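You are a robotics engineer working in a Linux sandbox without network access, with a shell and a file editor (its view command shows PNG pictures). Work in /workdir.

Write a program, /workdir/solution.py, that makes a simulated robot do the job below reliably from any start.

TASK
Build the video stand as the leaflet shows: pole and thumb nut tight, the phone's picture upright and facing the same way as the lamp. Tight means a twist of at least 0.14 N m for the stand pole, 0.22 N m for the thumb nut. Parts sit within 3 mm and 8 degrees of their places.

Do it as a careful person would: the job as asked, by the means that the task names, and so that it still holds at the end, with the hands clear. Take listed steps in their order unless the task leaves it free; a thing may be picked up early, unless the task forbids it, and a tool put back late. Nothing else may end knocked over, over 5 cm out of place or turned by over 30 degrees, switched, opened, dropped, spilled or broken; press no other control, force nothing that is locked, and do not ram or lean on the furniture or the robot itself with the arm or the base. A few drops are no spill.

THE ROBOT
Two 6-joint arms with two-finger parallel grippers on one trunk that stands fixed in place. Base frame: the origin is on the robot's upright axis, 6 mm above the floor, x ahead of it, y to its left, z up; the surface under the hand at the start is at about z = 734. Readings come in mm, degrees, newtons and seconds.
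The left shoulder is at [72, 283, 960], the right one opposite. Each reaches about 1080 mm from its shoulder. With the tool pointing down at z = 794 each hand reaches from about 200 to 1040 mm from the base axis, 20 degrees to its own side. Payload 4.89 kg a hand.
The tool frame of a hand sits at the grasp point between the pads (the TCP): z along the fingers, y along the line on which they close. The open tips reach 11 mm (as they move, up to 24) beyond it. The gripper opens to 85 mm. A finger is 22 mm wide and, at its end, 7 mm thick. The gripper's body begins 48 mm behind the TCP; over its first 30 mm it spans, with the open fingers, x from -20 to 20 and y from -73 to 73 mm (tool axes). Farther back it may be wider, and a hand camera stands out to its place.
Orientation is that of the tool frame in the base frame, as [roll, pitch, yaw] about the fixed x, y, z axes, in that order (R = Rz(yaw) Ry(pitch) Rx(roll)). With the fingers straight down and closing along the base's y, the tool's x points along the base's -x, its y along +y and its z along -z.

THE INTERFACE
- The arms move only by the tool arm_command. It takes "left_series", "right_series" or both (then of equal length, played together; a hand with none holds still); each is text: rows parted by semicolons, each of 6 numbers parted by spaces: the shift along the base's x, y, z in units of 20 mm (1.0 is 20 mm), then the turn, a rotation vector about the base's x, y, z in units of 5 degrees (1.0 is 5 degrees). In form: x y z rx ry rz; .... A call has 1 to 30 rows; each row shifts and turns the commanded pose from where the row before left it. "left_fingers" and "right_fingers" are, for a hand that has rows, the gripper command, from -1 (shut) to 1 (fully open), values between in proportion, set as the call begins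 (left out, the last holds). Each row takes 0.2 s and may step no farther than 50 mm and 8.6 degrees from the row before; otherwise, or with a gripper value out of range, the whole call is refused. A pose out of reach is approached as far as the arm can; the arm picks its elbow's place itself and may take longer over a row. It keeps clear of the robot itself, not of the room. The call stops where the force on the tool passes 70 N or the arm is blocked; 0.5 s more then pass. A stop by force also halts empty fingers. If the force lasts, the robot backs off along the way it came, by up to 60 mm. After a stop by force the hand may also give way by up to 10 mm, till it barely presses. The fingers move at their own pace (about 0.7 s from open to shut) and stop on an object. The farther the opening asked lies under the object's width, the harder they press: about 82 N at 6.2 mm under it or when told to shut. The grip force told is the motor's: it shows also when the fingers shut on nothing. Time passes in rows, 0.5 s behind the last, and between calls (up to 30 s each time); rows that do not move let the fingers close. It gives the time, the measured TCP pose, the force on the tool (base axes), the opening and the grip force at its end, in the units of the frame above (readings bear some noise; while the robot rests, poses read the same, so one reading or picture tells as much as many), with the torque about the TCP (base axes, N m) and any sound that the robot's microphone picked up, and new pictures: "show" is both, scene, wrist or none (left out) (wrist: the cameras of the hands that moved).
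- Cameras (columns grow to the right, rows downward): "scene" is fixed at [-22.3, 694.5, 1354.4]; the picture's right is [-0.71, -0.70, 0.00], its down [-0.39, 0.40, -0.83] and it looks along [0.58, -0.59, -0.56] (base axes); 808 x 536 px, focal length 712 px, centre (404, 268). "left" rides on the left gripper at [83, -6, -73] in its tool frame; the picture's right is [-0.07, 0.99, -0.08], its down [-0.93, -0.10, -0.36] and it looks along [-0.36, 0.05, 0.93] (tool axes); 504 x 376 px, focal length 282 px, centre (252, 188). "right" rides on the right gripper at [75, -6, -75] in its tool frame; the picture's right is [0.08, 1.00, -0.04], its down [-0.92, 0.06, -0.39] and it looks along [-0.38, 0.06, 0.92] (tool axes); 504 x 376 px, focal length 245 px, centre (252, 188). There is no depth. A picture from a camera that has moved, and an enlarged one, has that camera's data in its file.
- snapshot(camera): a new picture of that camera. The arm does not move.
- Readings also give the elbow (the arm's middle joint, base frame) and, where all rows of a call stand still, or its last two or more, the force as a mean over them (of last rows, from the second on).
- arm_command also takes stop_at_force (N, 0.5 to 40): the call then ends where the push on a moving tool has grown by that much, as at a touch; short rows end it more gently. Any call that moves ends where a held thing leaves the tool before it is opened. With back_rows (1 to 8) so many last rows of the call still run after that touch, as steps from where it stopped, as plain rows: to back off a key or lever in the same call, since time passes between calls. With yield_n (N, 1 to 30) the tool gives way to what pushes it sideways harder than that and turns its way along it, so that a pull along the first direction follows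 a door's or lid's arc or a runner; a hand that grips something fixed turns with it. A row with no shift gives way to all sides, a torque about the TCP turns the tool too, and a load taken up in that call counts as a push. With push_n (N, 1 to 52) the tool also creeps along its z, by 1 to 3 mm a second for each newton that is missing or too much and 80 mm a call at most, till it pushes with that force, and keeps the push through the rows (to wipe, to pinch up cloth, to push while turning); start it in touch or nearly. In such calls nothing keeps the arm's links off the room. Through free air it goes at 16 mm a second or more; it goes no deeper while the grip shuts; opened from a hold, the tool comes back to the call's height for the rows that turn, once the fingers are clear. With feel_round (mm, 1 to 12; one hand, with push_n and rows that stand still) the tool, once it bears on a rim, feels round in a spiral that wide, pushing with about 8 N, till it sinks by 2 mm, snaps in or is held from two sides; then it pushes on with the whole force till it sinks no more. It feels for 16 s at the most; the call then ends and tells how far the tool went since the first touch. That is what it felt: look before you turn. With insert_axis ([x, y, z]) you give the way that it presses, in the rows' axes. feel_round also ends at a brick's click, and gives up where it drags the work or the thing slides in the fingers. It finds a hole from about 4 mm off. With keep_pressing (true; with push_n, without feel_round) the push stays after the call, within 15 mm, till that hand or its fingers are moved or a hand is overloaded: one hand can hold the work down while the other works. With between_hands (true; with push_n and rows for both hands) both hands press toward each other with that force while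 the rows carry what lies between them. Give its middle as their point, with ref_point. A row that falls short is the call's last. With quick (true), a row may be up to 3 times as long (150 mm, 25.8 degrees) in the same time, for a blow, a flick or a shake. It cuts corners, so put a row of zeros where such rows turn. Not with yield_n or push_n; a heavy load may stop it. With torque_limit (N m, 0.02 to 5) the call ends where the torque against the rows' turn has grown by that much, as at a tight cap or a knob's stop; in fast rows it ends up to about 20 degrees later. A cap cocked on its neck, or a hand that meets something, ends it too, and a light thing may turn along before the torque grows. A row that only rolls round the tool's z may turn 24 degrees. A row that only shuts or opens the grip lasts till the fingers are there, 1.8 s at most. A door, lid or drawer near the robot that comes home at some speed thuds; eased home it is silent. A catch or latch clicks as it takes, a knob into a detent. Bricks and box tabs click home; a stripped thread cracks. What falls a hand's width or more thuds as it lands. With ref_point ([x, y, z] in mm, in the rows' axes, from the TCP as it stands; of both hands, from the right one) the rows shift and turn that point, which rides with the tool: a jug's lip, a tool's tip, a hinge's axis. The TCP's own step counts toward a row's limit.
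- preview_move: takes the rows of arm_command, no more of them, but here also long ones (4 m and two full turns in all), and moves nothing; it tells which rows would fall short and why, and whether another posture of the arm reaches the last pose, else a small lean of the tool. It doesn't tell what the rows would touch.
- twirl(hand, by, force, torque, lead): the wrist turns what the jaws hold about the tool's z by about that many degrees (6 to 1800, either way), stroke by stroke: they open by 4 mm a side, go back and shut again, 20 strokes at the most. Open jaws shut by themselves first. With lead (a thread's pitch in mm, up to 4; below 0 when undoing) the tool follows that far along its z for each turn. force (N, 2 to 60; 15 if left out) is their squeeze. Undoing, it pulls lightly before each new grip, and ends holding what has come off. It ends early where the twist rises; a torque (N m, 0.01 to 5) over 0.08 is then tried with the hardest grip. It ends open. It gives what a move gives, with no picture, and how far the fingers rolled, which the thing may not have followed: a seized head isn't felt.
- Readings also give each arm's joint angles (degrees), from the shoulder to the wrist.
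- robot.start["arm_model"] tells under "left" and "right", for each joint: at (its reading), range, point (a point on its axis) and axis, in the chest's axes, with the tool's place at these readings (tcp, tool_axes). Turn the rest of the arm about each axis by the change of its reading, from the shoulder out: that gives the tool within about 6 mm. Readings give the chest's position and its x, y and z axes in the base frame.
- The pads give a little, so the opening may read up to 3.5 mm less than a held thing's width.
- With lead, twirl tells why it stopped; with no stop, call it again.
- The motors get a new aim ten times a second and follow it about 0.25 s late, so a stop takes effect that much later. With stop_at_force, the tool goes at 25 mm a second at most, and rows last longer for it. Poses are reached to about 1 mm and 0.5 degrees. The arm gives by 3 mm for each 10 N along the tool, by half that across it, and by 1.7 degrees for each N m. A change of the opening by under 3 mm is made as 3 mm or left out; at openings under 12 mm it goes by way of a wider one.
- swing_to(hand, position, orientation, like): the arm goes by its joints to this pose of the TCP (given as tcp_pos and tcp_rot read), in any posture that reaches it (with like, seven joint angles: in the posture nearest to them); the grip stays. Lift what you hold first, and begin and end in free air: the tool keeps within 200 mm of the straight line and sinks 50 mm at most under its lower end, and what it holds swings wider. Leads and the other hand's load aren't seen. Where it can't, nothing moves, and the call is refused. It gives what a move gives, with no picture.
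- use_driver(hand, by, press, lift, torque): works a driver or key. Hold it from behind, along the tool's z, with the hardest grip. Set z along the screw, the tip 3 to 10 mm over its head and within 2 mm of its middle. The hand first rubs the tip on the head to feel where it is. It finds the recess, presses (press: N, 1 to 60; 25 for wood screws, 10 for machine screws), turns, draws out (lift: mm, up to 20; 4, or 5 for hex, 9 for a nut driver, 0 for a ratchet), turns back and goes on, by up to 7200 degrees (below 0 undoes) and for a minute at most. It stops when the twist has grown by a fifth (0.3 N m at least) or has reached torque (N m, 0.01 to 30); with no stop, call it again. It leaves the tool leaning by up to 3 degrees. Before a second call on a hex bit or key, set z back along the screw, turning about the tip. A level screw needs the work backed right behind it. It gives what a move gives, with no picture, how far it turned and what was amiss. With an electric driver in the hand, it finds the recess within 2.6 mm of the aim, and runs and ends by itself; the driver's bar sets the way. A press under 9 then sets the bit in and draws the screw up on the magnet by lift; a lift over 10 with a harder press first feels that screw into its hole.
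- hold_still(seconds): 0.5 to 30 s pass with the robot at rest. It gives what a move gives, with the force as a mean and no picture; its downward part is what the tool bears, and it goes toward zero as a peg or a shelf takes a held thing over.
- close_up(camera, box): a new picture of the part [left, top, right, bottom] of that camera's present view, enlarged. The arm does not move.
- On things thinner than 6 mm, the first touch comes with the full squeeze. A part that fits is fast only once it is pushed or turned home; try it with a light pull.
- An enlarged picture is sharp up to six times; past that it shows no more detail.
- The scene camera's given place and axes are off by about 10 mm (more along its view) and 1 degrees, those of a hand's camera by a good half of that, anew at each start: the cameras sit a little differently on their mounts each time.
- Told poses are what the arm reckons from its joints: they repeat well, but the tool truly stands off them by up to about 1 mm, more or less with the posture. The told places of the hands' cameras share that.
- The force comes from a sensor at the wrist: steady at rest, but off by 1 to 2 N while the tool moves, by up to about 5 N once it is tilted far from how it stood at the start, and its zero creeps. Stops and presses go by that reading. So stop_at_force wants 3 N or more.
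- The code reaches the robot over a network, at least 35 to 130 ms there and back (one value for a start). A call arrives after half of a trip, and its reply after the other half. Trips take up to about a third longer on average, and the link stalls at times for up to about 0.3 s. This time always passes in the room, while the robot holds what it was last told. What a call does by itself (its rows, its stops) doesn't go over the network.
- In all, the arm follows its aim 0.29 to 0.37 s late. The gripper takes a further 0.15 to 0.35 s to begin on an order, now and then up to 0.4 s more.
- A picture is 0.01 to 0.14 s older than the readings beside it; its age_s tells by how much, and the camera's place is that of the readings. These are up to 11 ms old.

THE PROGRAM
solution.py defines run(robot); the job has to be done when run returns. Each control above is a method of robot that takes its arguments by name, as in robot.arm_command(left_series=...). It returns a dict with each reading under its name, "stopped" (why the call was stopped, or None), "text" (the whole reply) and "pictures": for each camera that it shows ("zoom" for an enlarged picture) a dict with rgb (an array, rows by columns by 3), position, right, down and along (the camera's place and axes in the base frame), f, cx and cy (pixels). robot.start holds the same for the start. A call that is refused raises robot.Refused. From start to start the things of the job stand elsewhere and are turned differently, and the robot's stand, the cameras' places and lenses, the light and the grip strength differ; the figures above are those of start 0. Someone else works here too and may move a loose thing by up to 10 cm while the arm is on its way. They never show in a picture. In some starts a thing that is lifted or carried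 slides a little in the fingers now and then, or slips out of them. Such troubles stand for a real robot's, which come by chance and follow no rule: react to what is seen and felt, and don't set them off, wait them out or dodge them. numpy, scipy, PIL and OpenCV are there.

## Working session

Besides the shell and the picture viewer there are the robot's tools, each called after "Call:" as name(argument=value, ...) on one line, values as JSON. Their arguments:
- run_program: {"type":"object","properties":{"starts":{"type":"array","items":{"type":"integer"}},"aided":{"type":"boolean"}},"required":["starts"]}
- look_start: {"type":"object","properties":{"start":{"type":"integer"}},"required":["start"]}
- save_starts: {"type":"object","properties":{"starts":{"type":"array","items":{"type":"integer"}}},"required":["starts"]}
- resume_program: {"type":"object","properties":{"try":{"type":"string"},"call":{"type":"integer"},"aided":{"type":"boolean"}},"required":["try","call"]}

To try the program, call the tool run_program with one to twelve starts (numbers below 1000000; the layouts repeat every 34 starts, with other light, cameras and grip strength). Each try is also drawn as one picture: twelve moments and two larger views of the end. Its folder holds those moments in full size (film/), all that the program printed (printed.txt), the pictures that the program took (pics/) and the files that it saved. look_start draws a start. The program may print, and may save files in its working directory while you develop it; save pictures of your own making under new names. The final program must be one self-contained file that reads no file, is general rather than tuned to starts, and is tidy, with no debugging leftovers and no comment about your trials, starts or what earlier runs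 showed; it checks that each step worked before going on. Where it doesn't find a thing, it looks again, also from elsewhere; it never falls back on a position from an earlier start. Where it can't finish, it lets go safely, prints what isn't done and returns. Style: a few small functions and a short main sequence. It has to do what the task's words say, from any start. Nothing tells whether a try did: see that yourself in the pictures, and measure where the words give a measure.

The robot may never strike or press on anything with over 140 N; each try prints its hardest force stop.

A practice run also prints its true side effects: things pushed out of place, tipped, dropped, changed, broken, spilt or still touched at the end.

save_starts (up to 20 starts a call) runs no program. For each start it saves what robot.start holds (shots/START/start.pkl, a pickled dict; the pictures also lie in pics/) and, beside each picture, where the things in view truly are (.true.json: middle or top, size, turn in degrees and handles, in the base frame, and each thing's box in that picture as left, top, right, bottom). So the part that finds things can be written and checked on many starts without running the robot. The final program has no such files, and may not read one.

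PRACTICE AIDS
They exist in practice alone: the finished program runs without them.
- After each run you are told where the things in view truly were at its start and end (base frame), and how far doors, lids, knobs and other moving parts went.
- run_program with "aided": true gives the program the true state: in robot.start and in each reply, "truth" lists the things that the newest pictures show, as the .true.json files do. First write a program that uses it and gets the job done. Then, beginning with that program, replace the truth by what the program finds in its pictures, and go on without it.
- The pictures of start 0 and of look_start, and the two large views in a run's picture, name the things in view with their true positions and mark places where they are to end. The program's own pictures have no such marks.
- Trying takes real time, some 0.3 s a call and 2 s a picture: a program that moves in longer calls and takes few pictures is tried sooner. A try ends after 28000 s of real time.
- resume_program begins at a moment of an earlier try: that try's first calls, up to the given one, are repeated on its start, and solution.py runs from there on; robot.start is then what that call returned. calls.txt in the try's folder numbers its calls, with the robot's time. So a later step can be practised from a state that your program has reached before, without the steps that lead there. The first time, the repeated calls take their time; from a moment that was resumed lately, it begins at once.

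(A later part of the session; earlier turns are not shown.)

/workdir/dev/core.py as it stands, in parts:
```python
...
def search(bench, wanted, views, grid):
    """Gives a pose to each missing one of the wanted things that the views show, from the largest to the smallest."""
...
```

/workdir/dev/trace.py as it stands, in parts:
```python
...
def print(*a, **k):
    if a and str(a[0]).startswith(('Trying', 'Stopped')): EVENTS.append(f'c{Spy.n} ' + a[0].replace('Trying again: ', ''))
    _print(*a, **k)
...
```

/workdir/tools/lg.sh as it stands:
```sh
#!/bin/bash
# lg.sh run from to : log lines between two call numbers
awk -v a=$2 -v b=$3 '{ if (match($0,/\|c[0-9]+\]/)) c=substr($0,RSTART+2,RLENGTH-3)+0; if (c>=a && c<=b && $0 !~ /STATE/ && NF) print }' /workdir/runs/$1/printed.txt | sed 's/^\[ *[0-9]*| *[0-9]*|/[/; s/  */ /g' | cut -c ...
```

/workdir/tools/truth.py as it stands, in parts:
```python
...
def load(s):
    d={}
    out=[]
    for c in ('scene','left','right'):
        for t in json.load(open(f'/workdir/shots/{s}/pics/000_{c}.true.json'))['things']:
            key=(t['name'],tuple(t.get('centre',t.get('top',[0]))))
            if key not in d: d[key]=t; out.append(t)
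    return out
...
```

Call:
run_program(starts=[0,1,9,21,33], aided=true)

```text
start 0: the program ran to its end; ended at 1672 s after 813 calls; force stops 0; side effects: none; picture: runs/026_start0/film.png
truly, at the start (base frame, mm): stand foot middle [535.0, 118.0, 760.0], turned -5.0 degrees; cross bar middle [389.0, 65.0, 752.0], turned 72.0 degrees; riser middle [510.0, 8.0, 765.0], turned -40.0 degrees; riser middle [441.0, -181.0, 765.0], turned -60.0 degrees; phone cradle middle [610.0, 438.0, 750.0], turned 50.0 degrees; demo phone middle [602.0, -112.0, 777.0], turned 98.0 degrees; video lamp middle [653.0, 192.0, 753.0], turned 17.0 degrees; amber diffuser middle [396.0, -77.0, 774.0], turned -82.0 degrees; lamp battery middle [640.0, 140.0, 763.0], turned 49.0 degrees; microphone holder middle [659.0, 69.0, 751.0], turned -36.0 degrees; microphone middle [504.0, -278.0, 766.0], turned -179.0 degrees; windscreen middle [419.0, -257.0, 752.0]; stand pole middle [294.0, 114.0, 747.0], turned 123.0 degrees; thumb nut middle [315.0, 320.0, 754.0], turned -149.0 degrees; video stand leaflet middle [822.0, 113.0, 867.0], turned -81.0 degrees; beige work board middle [480.0, 100.0, 747.0], turned -82.0 degrees
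truly, at the end (base frame, mm): stand foot middle [535.0, 119.0, 760.0], turned -13.0 degrees; cross bar middle [516.0, 113.0, 827.0], turned -71.0 degrees; riser middle [503.0, 217.0, 841.0], turned -71.0 degrees; riser middle [568.0, 22.0, 842.0], turned -70.0 degrees; phone cradle middle [491.0, 104.0, 837.0], turned -70.0 degrees; demo phone middle [491.0, 104.0, 871.0], turned -70.0 degrees; video lamp middle [507.0, 218.0, 879.0], turned -72.0 degrees; amber diffuser middle [495.0, 213.0, 893.0], turned -72.0 degrees; lamp battery middle [517.0, 221.0, 894.0], turned 108.0 degrees; microphone holder middle [569.0, 22.0, 867.0], turned -70.0 degrees; microphone middle [568.0, 21.0, 898.0], turned 161.0 degrees; windscreen middle [568.0, 21.0, 923.0]; stand pole middle [535.0, 119.0, 803.0], turned -85.0 degrees; thumb nut middle [535.0, 119.0, 841.0], turned -173.0 degrees
.3  0. ]
[ 2009| 227|c809]    fit sits demo phone 0.51 moved [-0.5 -0.4 -0.2] [-0.6  0.6 -0.2] phone cradle 0.51 moved [-1.5 -0.2  0.4] [-0.   0.   0.9]
The demo phone is in its place.
The video stand is built.
                                                                                                                                                                                                                                                                                                                                                                                                                                                                                                                                                                                                                                                                                                                                                                                                                                                                                                                                                                                                                                                                                                                                                                                                                                                                                                                                              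                                                                                                                                                                                                                                                                                                                                                                                                                                                                                                                                                                                                                                                                                                                                  
[ 2013| 227|c813] VERDICT OK | yaw -1 yaw 1 turns [-13.0, -85.0, -173.0] were [[-13.0, -85.0, -173.0]]
EVENTS c202 the cross bar slipped out of the fingers. c323 the fingers missed the thumb nut. c699 the windscreen is not fast in its place. c772 the demo phone is not fast in its place.

start 1: the program ran to its end; ended at 3092 s after 2335 calls; force stops 0; side effects: none; picture: runs/026_start1/film.png
truly, at the start (base frame, mm): stand foot middle [527.0, -48.0, 761.0], turned -105.0 degrees; cross bar middle [403.0, -5.0, 753.0], turned 75.0 degrees; riser middle [478.0, 258.0, 766.0], turned 10.0 degrees; riser middle [655.0, -197.0, 755.0], turned -52.0 degrees; phone cradle middle [723.0, 188.0, 751.0], turned -2.0 degrees; demo phone middle [513.0, -265.0, 778.0], turned 75.0 degrees; video lamp middle [686.0, -36.0, 760.0], turned -149.0 degrees; amber diffuser middle [340.0, -155.0, 774.0], turned -105.0 degrees; lamp battery middle [308.0, -158.0, 775.0], turned -9.0 degrees; microphone holder middle [596.0, -292.0, 749.0], turned -117.0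 degrees; microphone middle [458.0, -325.0, 778.0], turned -168.0 degrees; windscreen middle [530.0, -156.0, 765.0]; stand pole middle [453.0, 134.0, 760.0], turned -19.0 degrees; thumb nut middle [434.0, 261.0, 755.0], turned -11.0 degrees; beige work board middle [483.0, -27.0, 748.0], turned -105.0 degrees; video stand leaflet middle [855.0, -161.0, 868.0], turned -99.0 degrees
truly, at the end (base frame, mm): stand foot middle [536.0, -54.0, 761.0], turned -107.0 degrees; cross bar middle [522.0, -39.0, 827.0], turned -138.0 degrees; riser middle [479.0, 257.0, 766.0], turned 10.0 degrees; riser middle [655.0, -197.0, 755.0], turned -52.0 degrees; phone cradle middle [723.0, 188.0, 751.0], turned -1.0 degrees; demo phone middle [514.0, -267.0, 778.0], turned 75.0 degrees; video lamp middle [686.0, -36.0, 760.0], turned -149.0 degrees; amber diffuser middle [343.0, -156.0, 774.0], turned -105.0 degrees; lamp battery middle [309.0, -159.0, 775.0], turned -9.0 degrees; microphone holder middle [596.0, -292.0, 749.0], turned -117.0 degrees; microphone middle [459.0, -326.0, 778.0], turned -169.0 degrees; windscreen middle [532.0, -157.0, 765.0]; stand pole middle [536.0, -54.0, 803.0], turned 100.0 degrees; thumb nut middle [536.0, -54.0, 846.0], turned -94.0 degrees
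                                                                                                                                                                                                                                                                                                                                                                                                                                                                                                                                                                                                                                                                                                                                                                                                                                                                                                                                                                                                                                                                                                                                                                                                                                                                                                                                                                                                                                                                                 
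[ 3042| 297|c2335] VERDICT BAD ['thumb nut?', "lamp's riser", "microphone's riser", 'phone cradle', 'microphone holder', 'video lamp', 'microphone', 'amber diffuser', 'lamp battery', 'windscreen', 'demo phone', 'video lamp yaw', 'demo phone yaw'] | riser 231.8/0 riser 386.3/0 radle 313.5/1 older 562.9/62  lamp 170.9/31 phone 141.2/0 fuser 361.0/7 ttery 398.7/0 creen 187.6/0 phone 500.7/0 yaw -11 yaw -147 turns [-107.0, 100.0, None] were [[-107.0, 100.0, -94.0]]
EVENTS c320 loose c371 loose c422 loose c473 loose c507 loose c558 loose c561 the thumb nut is not fast in its place. c703 the thumb nut is nowhere to be seen. c867 the thumb nut is nowhere to be seen. c1029 the thumb nut is nowhere to be seen. c1191 the thumb nut is nowhere to be seen. c1353 the thumb nut is nowhere to be seen. c1515 the thumb nut is nowhere to be seen. c1677 the thumb nut is nowhere to be seen. c1839 the thumb nut is nowhere to be seen. c2001 the thumb nut is nowhere to be seen. c2163 the thumb nut is nowhere to be seen. c2325 the thumb nut is nowhere to be seen. c2331 Stopped: the

start 9: the program ran to its end; ended at 1502 s after 759 calls; force stops 0; side effects: none; picture: runs/026_start9/film.png
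truly, at the start (base frame, mm): stand foot middle [682.0, 5.0, 770.0], turned 166.0 degrees; cross bar middle [571.0, -31.0, 763.0], turned 68.0 degrees; riser middle [666.0, -110.0, 776.0], turned 81.0 degrees; riser middle [748.0, 53.0, 776.0], turned -158.0 degrees; phone cradle middle [681.0, 139.0, 772.0], turned 170.0 degrees; demo phone middle [690.0, -278.0, 788.0], turned 78.0 degrees; video lamp middle [601.0, 359.0, 774.0], turned -83.0 degrees; amber diffuser middle [499.0, -176.0, 784.0], turned -103.0 degrees; lamp battery middle [716.0, -190.0, 785.0], turned -1.0 degrees; microphone holder middle [452.0, -384.0, 762.0], turned 51.0 degrees; microphone middle [614.0, -423.0, 777.0], turned -138.0 degrees; windscreen middle [783.0, -271.0, 763.0]; stand pole middle [858.0, 147.0, 758.0], turned -119.0 degrees; thumb nut middle [785.0, 21.0, 765.0], turned 17.0 degrees; beige work board middle [648.0, -40.0, 758.0], turned -102.0 degrees
truly, at the end (base frame, mm): stand foot middle [683.0, 5.0, 770.0], turned 162.0 degrees; cross bar middle [668.0, -8.0, 837.0], turned -49.0 degrees; riser middle [618.0, 81.0, 851.0], turned 130.0 degrees; riser middle [750.0, -71.0, 851.0], turned -139.0 degrees; phone cradle middle [649.0, -25.0, 847.0], turned 131.0 degrees; demo phone middle [649.0, -25.0, 880.0], turned -49.0 degrees; video lamp middle [621.0, 84.0, 888.0], turned -49.0 degrees; amber diffuser middle [612.0, 77.0, 902.0], turned 131.0 degrees; lamp battery middle [629.0, 90.0, 902.0], turned -49.0 degrees; microphone holder middle [750.0, -71.0, 876.0], turned 40.0 degrees; microphone middle [750.0, -71.0, 907.0], turned -133.0 degrees; windscreen middle [750.0, -71.0, 931.0]; stand pole middle [683.0, 5.0, 813.0], turned 118.0 degrees; thumb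 nut middle [683.0, 5.0, 850.0], turned -173.0 degrees
 sight demo phone 2 views [ 0.3  0.2 -1.9  0.3  0. ]
[ 1678| 196|c754]    fit sits demo phone 0.48 moved [-0.1  0.2 -0.1] [0.2 0.3 0.3] phone cradle 0.54 moved [ 0.2 -1.1 -0. ] [-0.  -0.   0.6]
The demo phone is in its place.
The video stand is built.
                                                                                                                                                                                                                                                                                                                                                                                                                                                                                                                                                                                                                                                                                                                                                                                                                                                                                                                                                                                                                                                                                                                                                                                                                                                                                                                                                                                                                                                                                                                                                                                                                                                                                                                                                                                                                                                                                                                                                                                                                                                                                
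[ 1692| 197|c759] VERDICT OK | yaw 0 yaw 0 turns [162.0, 118.0, -173.0] were [[162.0, 118.0, -173.0]]
EVENTS c525 the amber diffuser is not fast in its place. c589 the fingers missed the windscreen. c643 the demo phone slipped out of the fingers.

start 21: the program ran to its end; ended at 3312 s after 2296 calls; force stops 0; side effects: none; picture: runs/026_start21/film.png
truly, at the start (base frame, mm): stand foot middle [513.0, 40.0, 774.0], turned -113.0 degrees; cross bar middle [397.0, 40.0, 766.0], turned 97.0 degrees; riser middle [661.0, 268.0, 768.0], turned 4.0 degrees; riser middle [438.0, -275.0, 780.0], turned 158.0 degrees; phone cradle middle [623.0, 24.0, 762.0], turned -99.0 degrees; demo phone middle [542.0, -200.0, 791.0], turned 86.0 degrees; video lamp middle [562.0, 262.0, 790.0], turned -112.0 degrees; amber diffuser middle [345.0, -124.0, 788.0], turned -94.0 degrees; lamp battery middle [521.0, -105.0, 789.0], turned -27.0 degrees; microphone holder middle [295.0, 22.0, 765.0], turned -49.0 degrees; microphone middle [510.0, -61.0, 792.0], turned 165.0 degrees; windscreen middle [619.0, -251.0, 766.0]; stand pole middle [481.0, 449.0, 761.0], turned 133.0 degrees; thumb nut middle [635.0, 194.0, 759.0], turned -110.0 degrees; beige work board middle [463.0, 34.0, 761.0], turned -94.0 degrees; video stand leaflet middle [808.0, 56.0, 881.0], turned -86.0 degrees
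truly, at the end (base frame, mm): stand foot middle [513.0, 40.0, 774.0], turned -114.0 degrees; cross bar middle [498.0, 54.0, 842.0], turned -133.0 degrees; riser middle [584.0, 116.0, 856.0], turned -44.0 degrees; riser middle [443.0, -35.0, 856.0], turned 136.0 degrees; phone cradle middle [479.0, 73.0, 852.0], turned -133.0 degrees; demo phone middle [542.0, -200.0, 791.0], turned 86.0 degrees; video lamp middle [587.0, 113.0, 894.0], turned -134.0 degrees; amber diffuser middle [578.0, 122.0, 908.0], turned -133.0 degrees; lamp battery middle [594.0, 107.0, 909.0], turned -134.0 degrees; microphone holder middle [443.0, -35.0, 882.0], turned -43.0 degrees; microphone middle [540.0, -76.0, 792.0], turned 92.0 degrees; windscreen middle [540.0, -76.0, 817.0]; stand pole middle [513.0, 40.0, 818.0], turned 103.0 degrees; thumb nut middle [513.0, 40.0, 856.0], turned 80.0 degrees
                                                                                                                                                                                                                                                                                                                                                                                                                                                                                                                                                                                                                                                                                                                                                                                                                                                                                                                                                                                                                                                                                                                                                                                                                                                                                                                                                                                                                                                                                                                                                               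                                                                                                                                                                                                
[ 3286| 337|c2296] VERDICT BAD ['microphone', 'windscreen?', 'demo phone', 'demo phone yaw'] | phone 161.2/0 phone 295.6/0 yaw -1 yaw -141 turns [-114.0, 103.0, 80.0] were [[-114.0, 102.0, 80.0]]
EVENTS c173 the cross bar is no longer where it was. c669 the windscreen is not fast in its place. c698 the windscreen and its place don't look as they should. c843 the windscreen is nowhere to be seen. c1003 the windscreen is nowhere to be seen. c1163 the windscreen is nowhere to be seen. c1323 the windscreen is nowhere to be seen. c1483 the windscreen is nowhere to be seen. c1643 the windscreen is nowhere to be seen. c1803 the windscreen is nowhere to be seen. c1963 the windscreen is nowhere to be seen. c2123 the windscreen is nowhere to be seen. c2285 the windscreen is nowhere to be seen. c2292 St

start 33: the program ran to its end; ended at 1759 s after 963 calls; force stops 0; side effects: none; picture: runs/026_start33/film.png
truly, at the start (base frame, mm): stand foot middle [699.0, 99.0, 767.0], turned 176.0 degrees; cross bar middle [558.0, 63.0, 759.0], turned 85.0 degrees; riser middle [500.0, 256.0, 773.0], turned 61.0 degrees; riser middle [586.0, -243.0, 773.0], turned 158.0 degrees; phone cradle middle [830.0, 338.0, 757.0], turned -92.0 degrees; demo phone middle [710.0, -190.0, 785.0], turned 87.0 degrees; video lamp middle [669.0, 288.0, 783.0], turned -22.0 degrees; amber diffuser middle [518.0, -118.0, 782.0], turned -99.0 degrees; lamp battery middle [799.0, -109.0, 759.0], turned -3.0 degrees; microphone holder middle [526.0, -246.0, 771.0], turned -80.0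 degrees; microphone middle [509.0, -213.0, 786.0], turned 113.0 degrees; windscreen middle [454.0, 10.0, 764.0]; stand pole middle [673.0, 204.0, 766.0], turned 79.0 degrees; thumb nut middle [511.0, 317.0, 761.0], turned -7.0 degrees; beige work board middle [627.0, 46.0, 754.0], turned -93.0 degrees; video stand leaflet middle [982.0, -11.0, 874.0], turned -84.0 degrees
truly, at the end (base frame, mm): stand foot middle [700.0, 99.0, 767.0], turned 172.0 degrees; cross bar middle [681.0, 108.0, 837.0], turned -117.0 degrees; riser middle [748.0, 191.0, 851.0], turned 63.0 degrees; riser middle [653.0, 5.0, 851.0], turned 153.0 degrees; phone cradle middle [657.0, 120.0, 847.0], turned -117.0 degrees; demo phone middle [657.0, 120.0, 881.0], turned -117.0 degrees; video lamp middle [752.0, 190.0, 889.0], turned -117.0 degrees; amber diffuser middle [740.0, 196.0, 904.0], turned 63.0 degrees; lamp battery middle [761.0, 185.0, 904.0], turned 63.0 degrees; microphone holder middle [653.0, 5.0, 877.0], turned -25.0 degrees; microphone middle [653.0, 5.0, 909.0], turned 106.0 degrees; windscreen middle [653.0, 5.0, 934.0]; stand pole middle [700.0, 99.0, 812.0], turned -49.0 degrees; thumb nut middle [700.0, 99.0, 851.0], turned 171.0 degrees
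o phone
[ 1987| 224|c953] STATE demo_phone_again
[ 1994| 224|c959]    sight demo phone 2 views [ 0.5  0.5 -0.8 -0.   0. ]
[ 1994| 225|c959]    fit sits demo phone 0.52 moved [-1.4  0.7 -0.2] [0.9 1.6 0.1] phone cradle 0.52 moved [ 0.4 -0.3 -0.7] [ 0.  -0.  -0.2]
The demo phone is in its place.
The video stand is built.
                                                                                                                                                                                                                                                                                                                                                                                                                                                                                                                                                                                                                                                                                                                                                                                                                                                                                                                                                                                                                                                                                                                                                                                                                                                                                                                                                                                                                                                                                                                                                                                                                                                                                                                                                                                                                                                                                                                                                                                                                                                                                
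[ 1999| 225|c963] VERDICT BAD ['amber diffuser'] | fuser 0.6/180 yaw 0 yaw 0 turns [172.0, -49.0, 171.0] were [[172.0, -49.0, 171.0]]
EVENTS c446 the phone cradle did not go in.
```

```bash
cd /workdir && for s in 0 1 9 21 33; do echo == $s; grep -E "snug|tighten|Mz|twirl" runs/026_start$s/printed.txt | sed 's/^\[ *[0-9]*| *[0-9]*|/[/; s/  */ /g; s/\[.hand.*lead.\]//; s/stopped: the twist at the wrist//' | cut -c1-150 | head -16; done
```

```text
== 0
[c156] < twirl  fingers rolled: 970.0 | strokes: 6
[c157] < twirl  fingers rolled: 466.0 | strokes: 5 |  rose to the torque asked for
[c157] snug roll 23 d [0.7 2.1 1.6] F [-1.0, 0.3, 0.1] M [-0.03, -0.16, -0.02] open 37.6 0.1
[c169] tighten True 0.23 push 16 roll 30 d [0.9 2.1 1.6] F [-1.6, -0.1, 3.3] M [0.05, -0.09, 0.5] open 24.8 81.3
[c169] Mz 10 9 10 10 10 11 13 47
[c318] < twirl  fingers rolled: 590.0 | strokes: 4 | stopped: the grip shut on nothing
[c318] snug roll -26 d [ 3.1 0.2 12.2] F [-0.2, 0.2, -0.3] M [-0.03, -0.05, 0.01] open 0.0 44.6
[c346] < twirl  fingers rolled: 950.0 | strokes: 6
[c347] < twirl  fingers rolled: 82.0 | strokes: 3 |  rose to the torque asked for
[c347] snug roll 74 d [ 0.1 0.5 -0.2] F [-0.2, 0.0, -0.4] M [0.0, -0.04, 0.0] open 42.8 0.1
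[c363] tighten True 0.36 push 16 roll 85 d [0.5 0.4 1.7] F [-2.6, 0.3, 4.3] M [0.05, -0.11, 0.4] open 29.2 81.7
[c363] Mz 9 9 10 9 10 10 11 10 9 9 10 42
== 1
[c133] < twirl  fingers rolled: 970.0 | strokes: 6
[c134] < twirl  fingers rolled: 384.0 | strokes: 5 |  rose to the torque asked for
[c134] snug roll 7 d [0.5 0. 2.2] F [-0.3, 0.5, 0.7] M [-0.05, -0.04, -0.01] open 37.6 0.1
[c155] tighten True 0.23 push 16 roll 24 d [ 0.6 -0.4 2.2] F [-1.9, -2.1, 5.2] M [0.0, -0.08, 0.19] open 24.7 55.0
[c155] Mz 12 11 9 10 13 15 12 12 10 13 17 17 18 16 16 21 24
[c271] < twirl  fingers rolled: 181.0 | strokes: 4 |  rose to the torque asked for
[c271] snug roll 12 d [-3.3 1.4 10.2] F [0.5, -0.3, -0.4] M [0.04, 0.08, -0.01] open 45.2 0.1
[c320] tighten False 0.36 push 16 roll 57 d [-1.9 1.1 -0.3] F [0.9, 1.4, 6.9] M [-0.12, 0.63, 0.01] open 29.3 54.7
[c320] Mz 2 2 -2 0 1 1 1 0 0 0 1 0 0 1 -1 -1 -2 0 -1 -1 2 0 0 0 2 3 1 2 0 0 0 0 0 -1 -1 -1 0 2 0 1 1 0 -3 0 0
[c322] < twirl  fingers rolled: 114.0 | strokes: 4 |  rose to the torque asked for
[c322] snug roll -4 d [-1.6 0.3 -0.5] F [0.5, 0.0, 0.6] M [0.03, 0.11, -0.02] open 43.3 0.1
[c371] tighten False 0.36 push 16 roll 42 d [-0.7 -0.9 -0.2] F [1.2, 1.6, 5.4] M [-0.22, 0.76, -0.02] open 29.3 54.8
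[c371] Mz -1 -1 1 1 -1 1 0 0 1 2 -1 -1 1 -1 -4 -1 0 0 2 1 1 0 1 1 1 2 1 1 0 0 0 2 0 0 1 -1 1 1 2 1 1 1 0 0 2
[c373] < twirl  fingers rolled: 112.0 | strokes: 4 |  rose to the torque asked for
[c373] snug roll -5 d [-0.9 -0. -1.2] F [0.4, 0.0, 0.4] M [0.01, 0.1, -0.02] open 43.3 0.0
[c422] tighten False 0.36 push 18 roll 40 d [ 0.3 -0.9 -0.9] F [0.6, 0.9, 7.9] M [-0.22, 0.51, 0.0] open 29.3 54.0
== 9
[c157] < twirl  fingers rolled: 900.0 | strokes: 6
[c158] < twirl  fingers rolled: 253.0 | strokes: 4 |  rose to the torque asked for
[c158] snug roll 3 d [-0.1 -0.2 2.8] F [0.6, 0.0, -0.8] M [-0.01, 0.09, 0.0] open 37.8 0.1
[c175] tighten True 0.23 push 16 roll 15 d [-0.1 -0.4 1.9] F [-2.1, 1.1, 7.3] M [-0.02, 0.1, 0.25] open 25.0 29.9
[c175] Mz 10 10 10 10 11 10 12 12 11 11 11 12 35
[c256] < twirl  fingers rolled: 980.0 | strokes: 6
[c257] < twirl  fingers rolled: 900.0 | strokes: 6
[c258] < twirl  fingers rolled: 0.0 | strokes: 2 |  rose to the torque asked for
[c258] snug roll -26 d [ 0.3 -0.7 1.1] F [0.2, -0.2, -0.2] M [0.01, 0.03, 0.0] open 42.9 0.0
[c282] tighten True 0.36 push 18 roll -6 d [ 0.8 -0.8 1. ] F [0.5, -0.8, 6.9] M [-0.09, 0.11, 0.23] open 28.8 29.3
[c282] Mz 8 9 8 11 9 12 12 21 24 27 29 27 31 27 30 26 34 35 34 37
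== 21
[c131] < twirl  fingers rolled: 970.0 | strokes: 6
[c132] < twirl  fingers rolled: 104.0 | strokes: 3 |  rose to the torque asked for
[c132] snug roll 35 d [0.2 0.3 1.9] F [0.6, 0.1, 0.3] M [-0.02, 0.07, 0.01] open 38.1 0.1
[c147] tighten True 0.23 push 16 roll 46 d [0.4 0.1 2. ] F [0.3, 0.4, 4.1] M [-0.04, 0.15, 0.59] open 25.5 68.4
[c147] Mz 16 14 17 18 17 15 18 19 19 19 61
[c302] < twirl  fingers rolled: 970.0 | strokes: 6
[c303] < twirl  fingers rolled: 900.0 | strokes: 6
[c304] < twirl  fingers rolled: 304.0 | strokes: 4 |  rose to the torque asked for
[c304] snug roll 66 d [-0.4 0.1 1.6] F [0.5, -0.4, 0.7] M [0.05, 0.06, 0.01] open 43.7 0.1
[c339] tighten True 0.36 push 18 roll 97 d [ 0.1 -0.9 -0.6] F [-1.8, -1.6, 4.9] M [0.02, 0.05, 0.22] open 29.1 68.6
[c339] Mz 9 9 4 0 -2 -9 -11 0 10 10 10 11 11 12 14 12 14 14 15 3 15 15 17 18 19 18 15 15 13 28 46
== 33
[c134] < twirl  fingers rolled: 970.0 | strokes: 6
[c135] < twirl  fingers rolled: 226.0 | strokes: 4 |  rose to the torque asked for
[c135] snug roll -26 d [ 0.1 -0.5 2.8] F [0.1, 0.0, -0.1] M [-0.01, 0.0, -0.01] open 38.4 0.0
[c149] tighten True 0.23 push 16 roll -17 d [ 0.3 -0.5 1.9] F [-2.2, 0.6, 6.3] M [0.0, 0.04, 0.45] open 25.9 38.1
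[c149] Mz 9 9 10 10 10 9 11 9 11 49
[c246] < twirl  fingers rolled: 1020.0 | strokes: 7
[c247] < twirl  fingers rolled: 843.0 | strokes: 7 |  rose to the torque asked for
[c247] snug roll 78 d [ 0.6 -0.1 2.2] F [0.1, 0.0, 0.3] M [-0.01, 0.0, 0.0] open 46.4 0.1
[c280] tighten True 0.36 push 16 roll 107 d [ 0.7 -0.3 -0.4] F [-2.0, 0.2, 7.0] M [0.07, 0.02, 0.23] open 29.5 31.4
[c280] Mz 8 9 9 10 10 9 9 8 9 20 18 16 15 11 10 6 4 4 -3 -7 -5 -3 6 19 25 33 26 34 37
```

```bash
cd /workdir && python - <<'E'
import json,glob
for s in range(36):
    for f in glob.glob(f'shots/{s}/pics/*scene.true.json')+glob.glob(f'shots/{s}/*scene.true.json'):
        j=json.load(open(f)); j=j if isinstance(j,list) else j.get('things',j)
        print(s,[t.get('tilt') for t in j if 'diffuser' in t['name']],end=' ')
E
echo; grep -A14 "===== amber diffuser" runs/026_start33/printed.txt | grep -v lambda | cut -c13-200 | head -9; tools/lg.sh 026_start21 640 730 200 | grep -v lambda
```

```text
0 [3] 1 [3] 2 [3] 3 [3] 4 [3] 5 [3] 6 [3] 7 [3] 8 [3] 9 [0] 10 [3] 11 [3] 12 [3] 13 [3] 14 [3] 15 [3] 16 [4] 17 [3] 18 [3] 19 [3] 20 [3] 21 [3] 22 [3] 23 [3] 24 [3] 25 [3] 26 [3] 27 [3] 28 [3] 29 [3] 30 [5] 31 [3] 33 [6] 34 [3] 35 [3] 
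c647] ===== amber diffuser
c647] STATE amber_diffuser
c654]    sight amber diffuser 2 views LOST
c654] sweep [ 30 130 -70]
c700]    sight amber diffuser 2 views [-0.5  0.6  0.1  0.   0. ]
c700] hand_over amber diffuser
c700] grasp amber diffuser right cost 5.4 w 61.9 lean 15/52 err [-0.5  0.6  0.1  0.   0. ]
c704]    fit grasp amber diffuser 0.63 moved [-0.2 -0.2  0.4] [0. 0. 0.]
c710]    held d [-0.1  0.1 -0.4] F [-1.6, 0.3, 0.1] M [-0.02, -0.23, 0.0] open 61.9 30.1
[c640] fit sits lamp battery 0.67 moved [ 0.2 -1. -0.7] [-0.9 -0.5 -0. ] video lamp 0.48 moved [-0.2 0.1 -0. ] [-0. -0. 0.1]
The lamp battery is in its place.
[c640] ===== windscreen
[c647] sight windscreen 2 views [-0.3 -0.7 0.1 0. 0. ]
[c648] grasp windscreen right cost 1.0 w 32.6 lean 0/0 err [-0.3 -0.7 0.1 0. 0. ]
[c652] fit grasp windscreen 0.27 moved [-1. -0.2 1.5] [ 0. -0. -0.]
[c655] held d [ 0.1 -0.4 -0.4] F [0.3, 0.2, 0.3] M [-0.05, 0.03, 0.0] open 28.3 0.2
[c662] fit measure windscreen 0.42 moved [0. 0.2 0.1] [ 0.5 -0.5 0.7] microphone 0.40 moved [ 2.8 -2.4 0. ] [ 0. -0. 1.]
[c665] lowered -3.3 d [ 0.1 -0.3 -3.3] F [0.5, -0.4, 2.3] M [0.05, 0.07, 0.02] open 28.3 0.5
[c669] fit sits windscreen 0.39 moved [-1. -0.9 6.3] [-5.4 3.4 0.3] microphone 0.39 moved [-0.2 0.2 0.3] [ 0. -0. 0.]
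Trying again: the windscreen is not fast in its place.
[c676] fit locate_bar cross bar 0.55 moved [-0.4 -0.5 0.4] [-0. -0. 0.1]
[c684] sight windscreen 2 views [-0.2 0.2 -0.2 0. 6.2]
[c684] fit sits windscreen 0.32 moved [ 0. -0.6 0.2] [-2.4 -0.7 -0. ] microphone 0.45 moved [-0.1 0.1 0.3] [-0. -0. -0.1]
[c684] grasp windscreen right cost 2.1 w 32.6 lean 8/0 err [-0.4 0.3 -0.2 0. 8.2]
[c688] fit grasp windscreen 0.29 moved [ 0.3 -0.5 1. ] [ 0. -0. 0.8]
[c691] held d [ 0.2 0.2 -0.2] F [0.5, 0.0, 0.7] M [0.01, 0.06, -0.01] open 28.3 1.0
[c698] fit measure windscreen 0.48 moved [ 0. -0. 0.] [-0.1 -0.2 -0.9] microphone 0.15 moved [-0.3 -0.7 2.5] [-0. 0. -0.3]
Trying again: the windscreen and its place don't look as they should.
[c698] set_down windscreen [535.6 -69.2 759.5] tilt 0
[c704] fit measure windscreen 0.54 moved [-0.1 -0.1 0.1] [-0.3 0.5 0.7]
[c709] lowered 9.8 d [ 0.4 -0.2 9.8] F [1.3, -1.2, 2.0] M [-0.02, 0.11, 0.01] open 28.8 2.1
[c720] fit locate_bar cross bar 0.50 moved [ 0.2 1.2 -3.1] [-0. 0. 0.4]
[c727] sight windscreen 2 views LOST
[c727] sweep [ 30 130 -70]
```

```bash
cd /workdir && for s in 0 1 9 21 33; do echo == $s; grep -E "TRUE" runs/026_start$s/printed.txt | head -6 | python -c "
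import sys,re
for l in sys.stdin: print(re.search(r'c\d+',l)[0], re.findall(r'y(-?\d+)',l), end=' | ')
print()"; done; tools/lg.sh 026_start1 245 270 200 | grep -E "measure|lowered|held";  tools/lg.sh 026_start0 295 317 200 | grep -E "measure|lowered|held"; tools/lg.sh 026_start0 690 720 200 | grep -v lambda; python -c "
import cv2,numpy as np,glob
R='runs/026_start21/'
cv2.imwrite('view/a.png',np.vstack([cv2.imread(R+f) for f in ('ov_0662_measure.jpg','ov_0684_sits.jpg')]))"
```

```text
== 0
c158 ['-12', '-77', '72', '-149'] | c170 ['-12', '-84', '72', '-149'] | c319 ['-13', '-85', '-71', '-94'] | c348 ['-13', '-74', '-61', '-162'] | c364 ['-13', '-85', '-71', '-173'] | 
== 1
c135 ['-105', '116', '75', '-11'] | c156 ['-105', '101', '75', '-11'] | c272 ['-106', '101', '-137', '157'] | c321 ['-106', '100', '-138', '112'] | c323 ['-106', '100', '-138', '-8'] | c372 ['-106', '100', '-138', '-52'] | 
== 9
c159 ['163', '130', '68', '17'] | c176 ['163', '118', '68', '17'] | c259 ['162', '124', '-43', '-156'] | c283 ['162', '118', '-49', '-173'] | 
== 21
c133 ['-113', '113', '97', '-109'] | c148 ['-113', '103', '97', '-109'] | c305 ['-114', '116', '-120', '95'] | c340 ['-114', '102', '-133', '80'] | 
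== 33
c136 ['173', '-40', '85', '-7'] | c150 ['173', '-49', '85', '-7'] | c248 ['172', '-40', '-108', '-176'] | c281 ['172', '-49', '-117', '171'] | 
[c246] lowered 9.4 d [-0.7 0. 9.3] F [-0.1, -0.2, 0.7] M [0.02, 0.12, -0.02] open 30.8 54.4
[c253] fit measure thumb nut 0.68 moved [-0.1 0. -0. ] [ 0.1 -0. 0.7] stand pole 0.45 moved [ 0.2 -0.6 0.1] [-0. 0. -0.4]
[c258] lowered 9.8 d [-0.4 0.4 9.8] F [0.9, -0.5, 0.4] M [0.05, 0.15, 0.01] open 30.8 54.5
[c265] fit measure thumb nut 0.71 moved [ 0. -0. 0.] [ 0. -0. -0.9] stand pole 0.48 moved [-0.2 0.2 0. ] [0. 0. 0.2]
[c267] lowered 8.5 d [-0.1 -1. 8.5] F [0.7, -3.1, 0.5] M [0.09, 0.09, -0.02] open 30.8 54.4
[c269] < arm_command ['push_n', 'torque_limit'] stopped in row 4 (left hand): the torque grew by the amount asked; the commanded pose is now the measured one
[c302] held d [-0. -0.4 0.5] F [-0.2, 0.1, 0.2] M [-0.05, -0.04, 0.03] open 29.6 81.5
[c309] fit measure thumb nut 0.65 moved [ 0. 0.1 -0. ] [0.2 0. 0. ] stand pole 0.54 moved [0.7 0.8 0.4] [-0. 0. 1.]
[c314] lowered 5.8 d [-0.1 -0.3 5.8] F [-1.7, -0.8, -0.4] M [0.02, -0.1, 0.02] open 29.2 81.9
[c693] fit measure windscreen 0.51 moved [-0.1 0.1 -0. ] [ 0.1 0.3 -1.1] microphone 0.33 moved [ 1.4 -1.9 -1.7] [0. 0. 0.2]
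[c695] lowered -3.8 d [ 0.1 0.5 -3.8] F [-0.3, -0.1, 1.3] M [0.03, -0.03, 0.02] open 27.9 0.8
[c699] fit sits windscreen 0.43 moved [-0.7 3.3 5.3] [ 7.5 0.8 -4.2] microphone 0.26 moved [-0.6 0.8 0.1] [ 0. -0. -0.2]
Trying again: the windscreen is not fast in its place.
[c706] fit locate_bar cross bar 0.55 moved [-1.6 0.9 1.5] [-0. 0. 0.5]
[c712] sight windscreen 2 views [-1. -1.4 -0.8 0. 7.1]
[c712] fit sits windscreen 0.51 moved [ 0. -0.2 0. ] [-0.9 0. 0.6] microphone 0.52 moved [ 0.5 -0.7 -1. ] [-0. 0. -0.2]
[c712] grasp windscreen left cost 2.4 w 32.2 lean 6/0 err [-1. -1.3 -0.7 0. 6.3]
[c716] fit grasp windscreen 0.51 moved [-0.7 0.9 1.7] [-0. -0. -0.4]
[c720] held d [0.3 0.6 0. ] F [-0.2, 0.3, 0.8] M [-0.06, -0.04, 0.02] open 27.9 0.4
```

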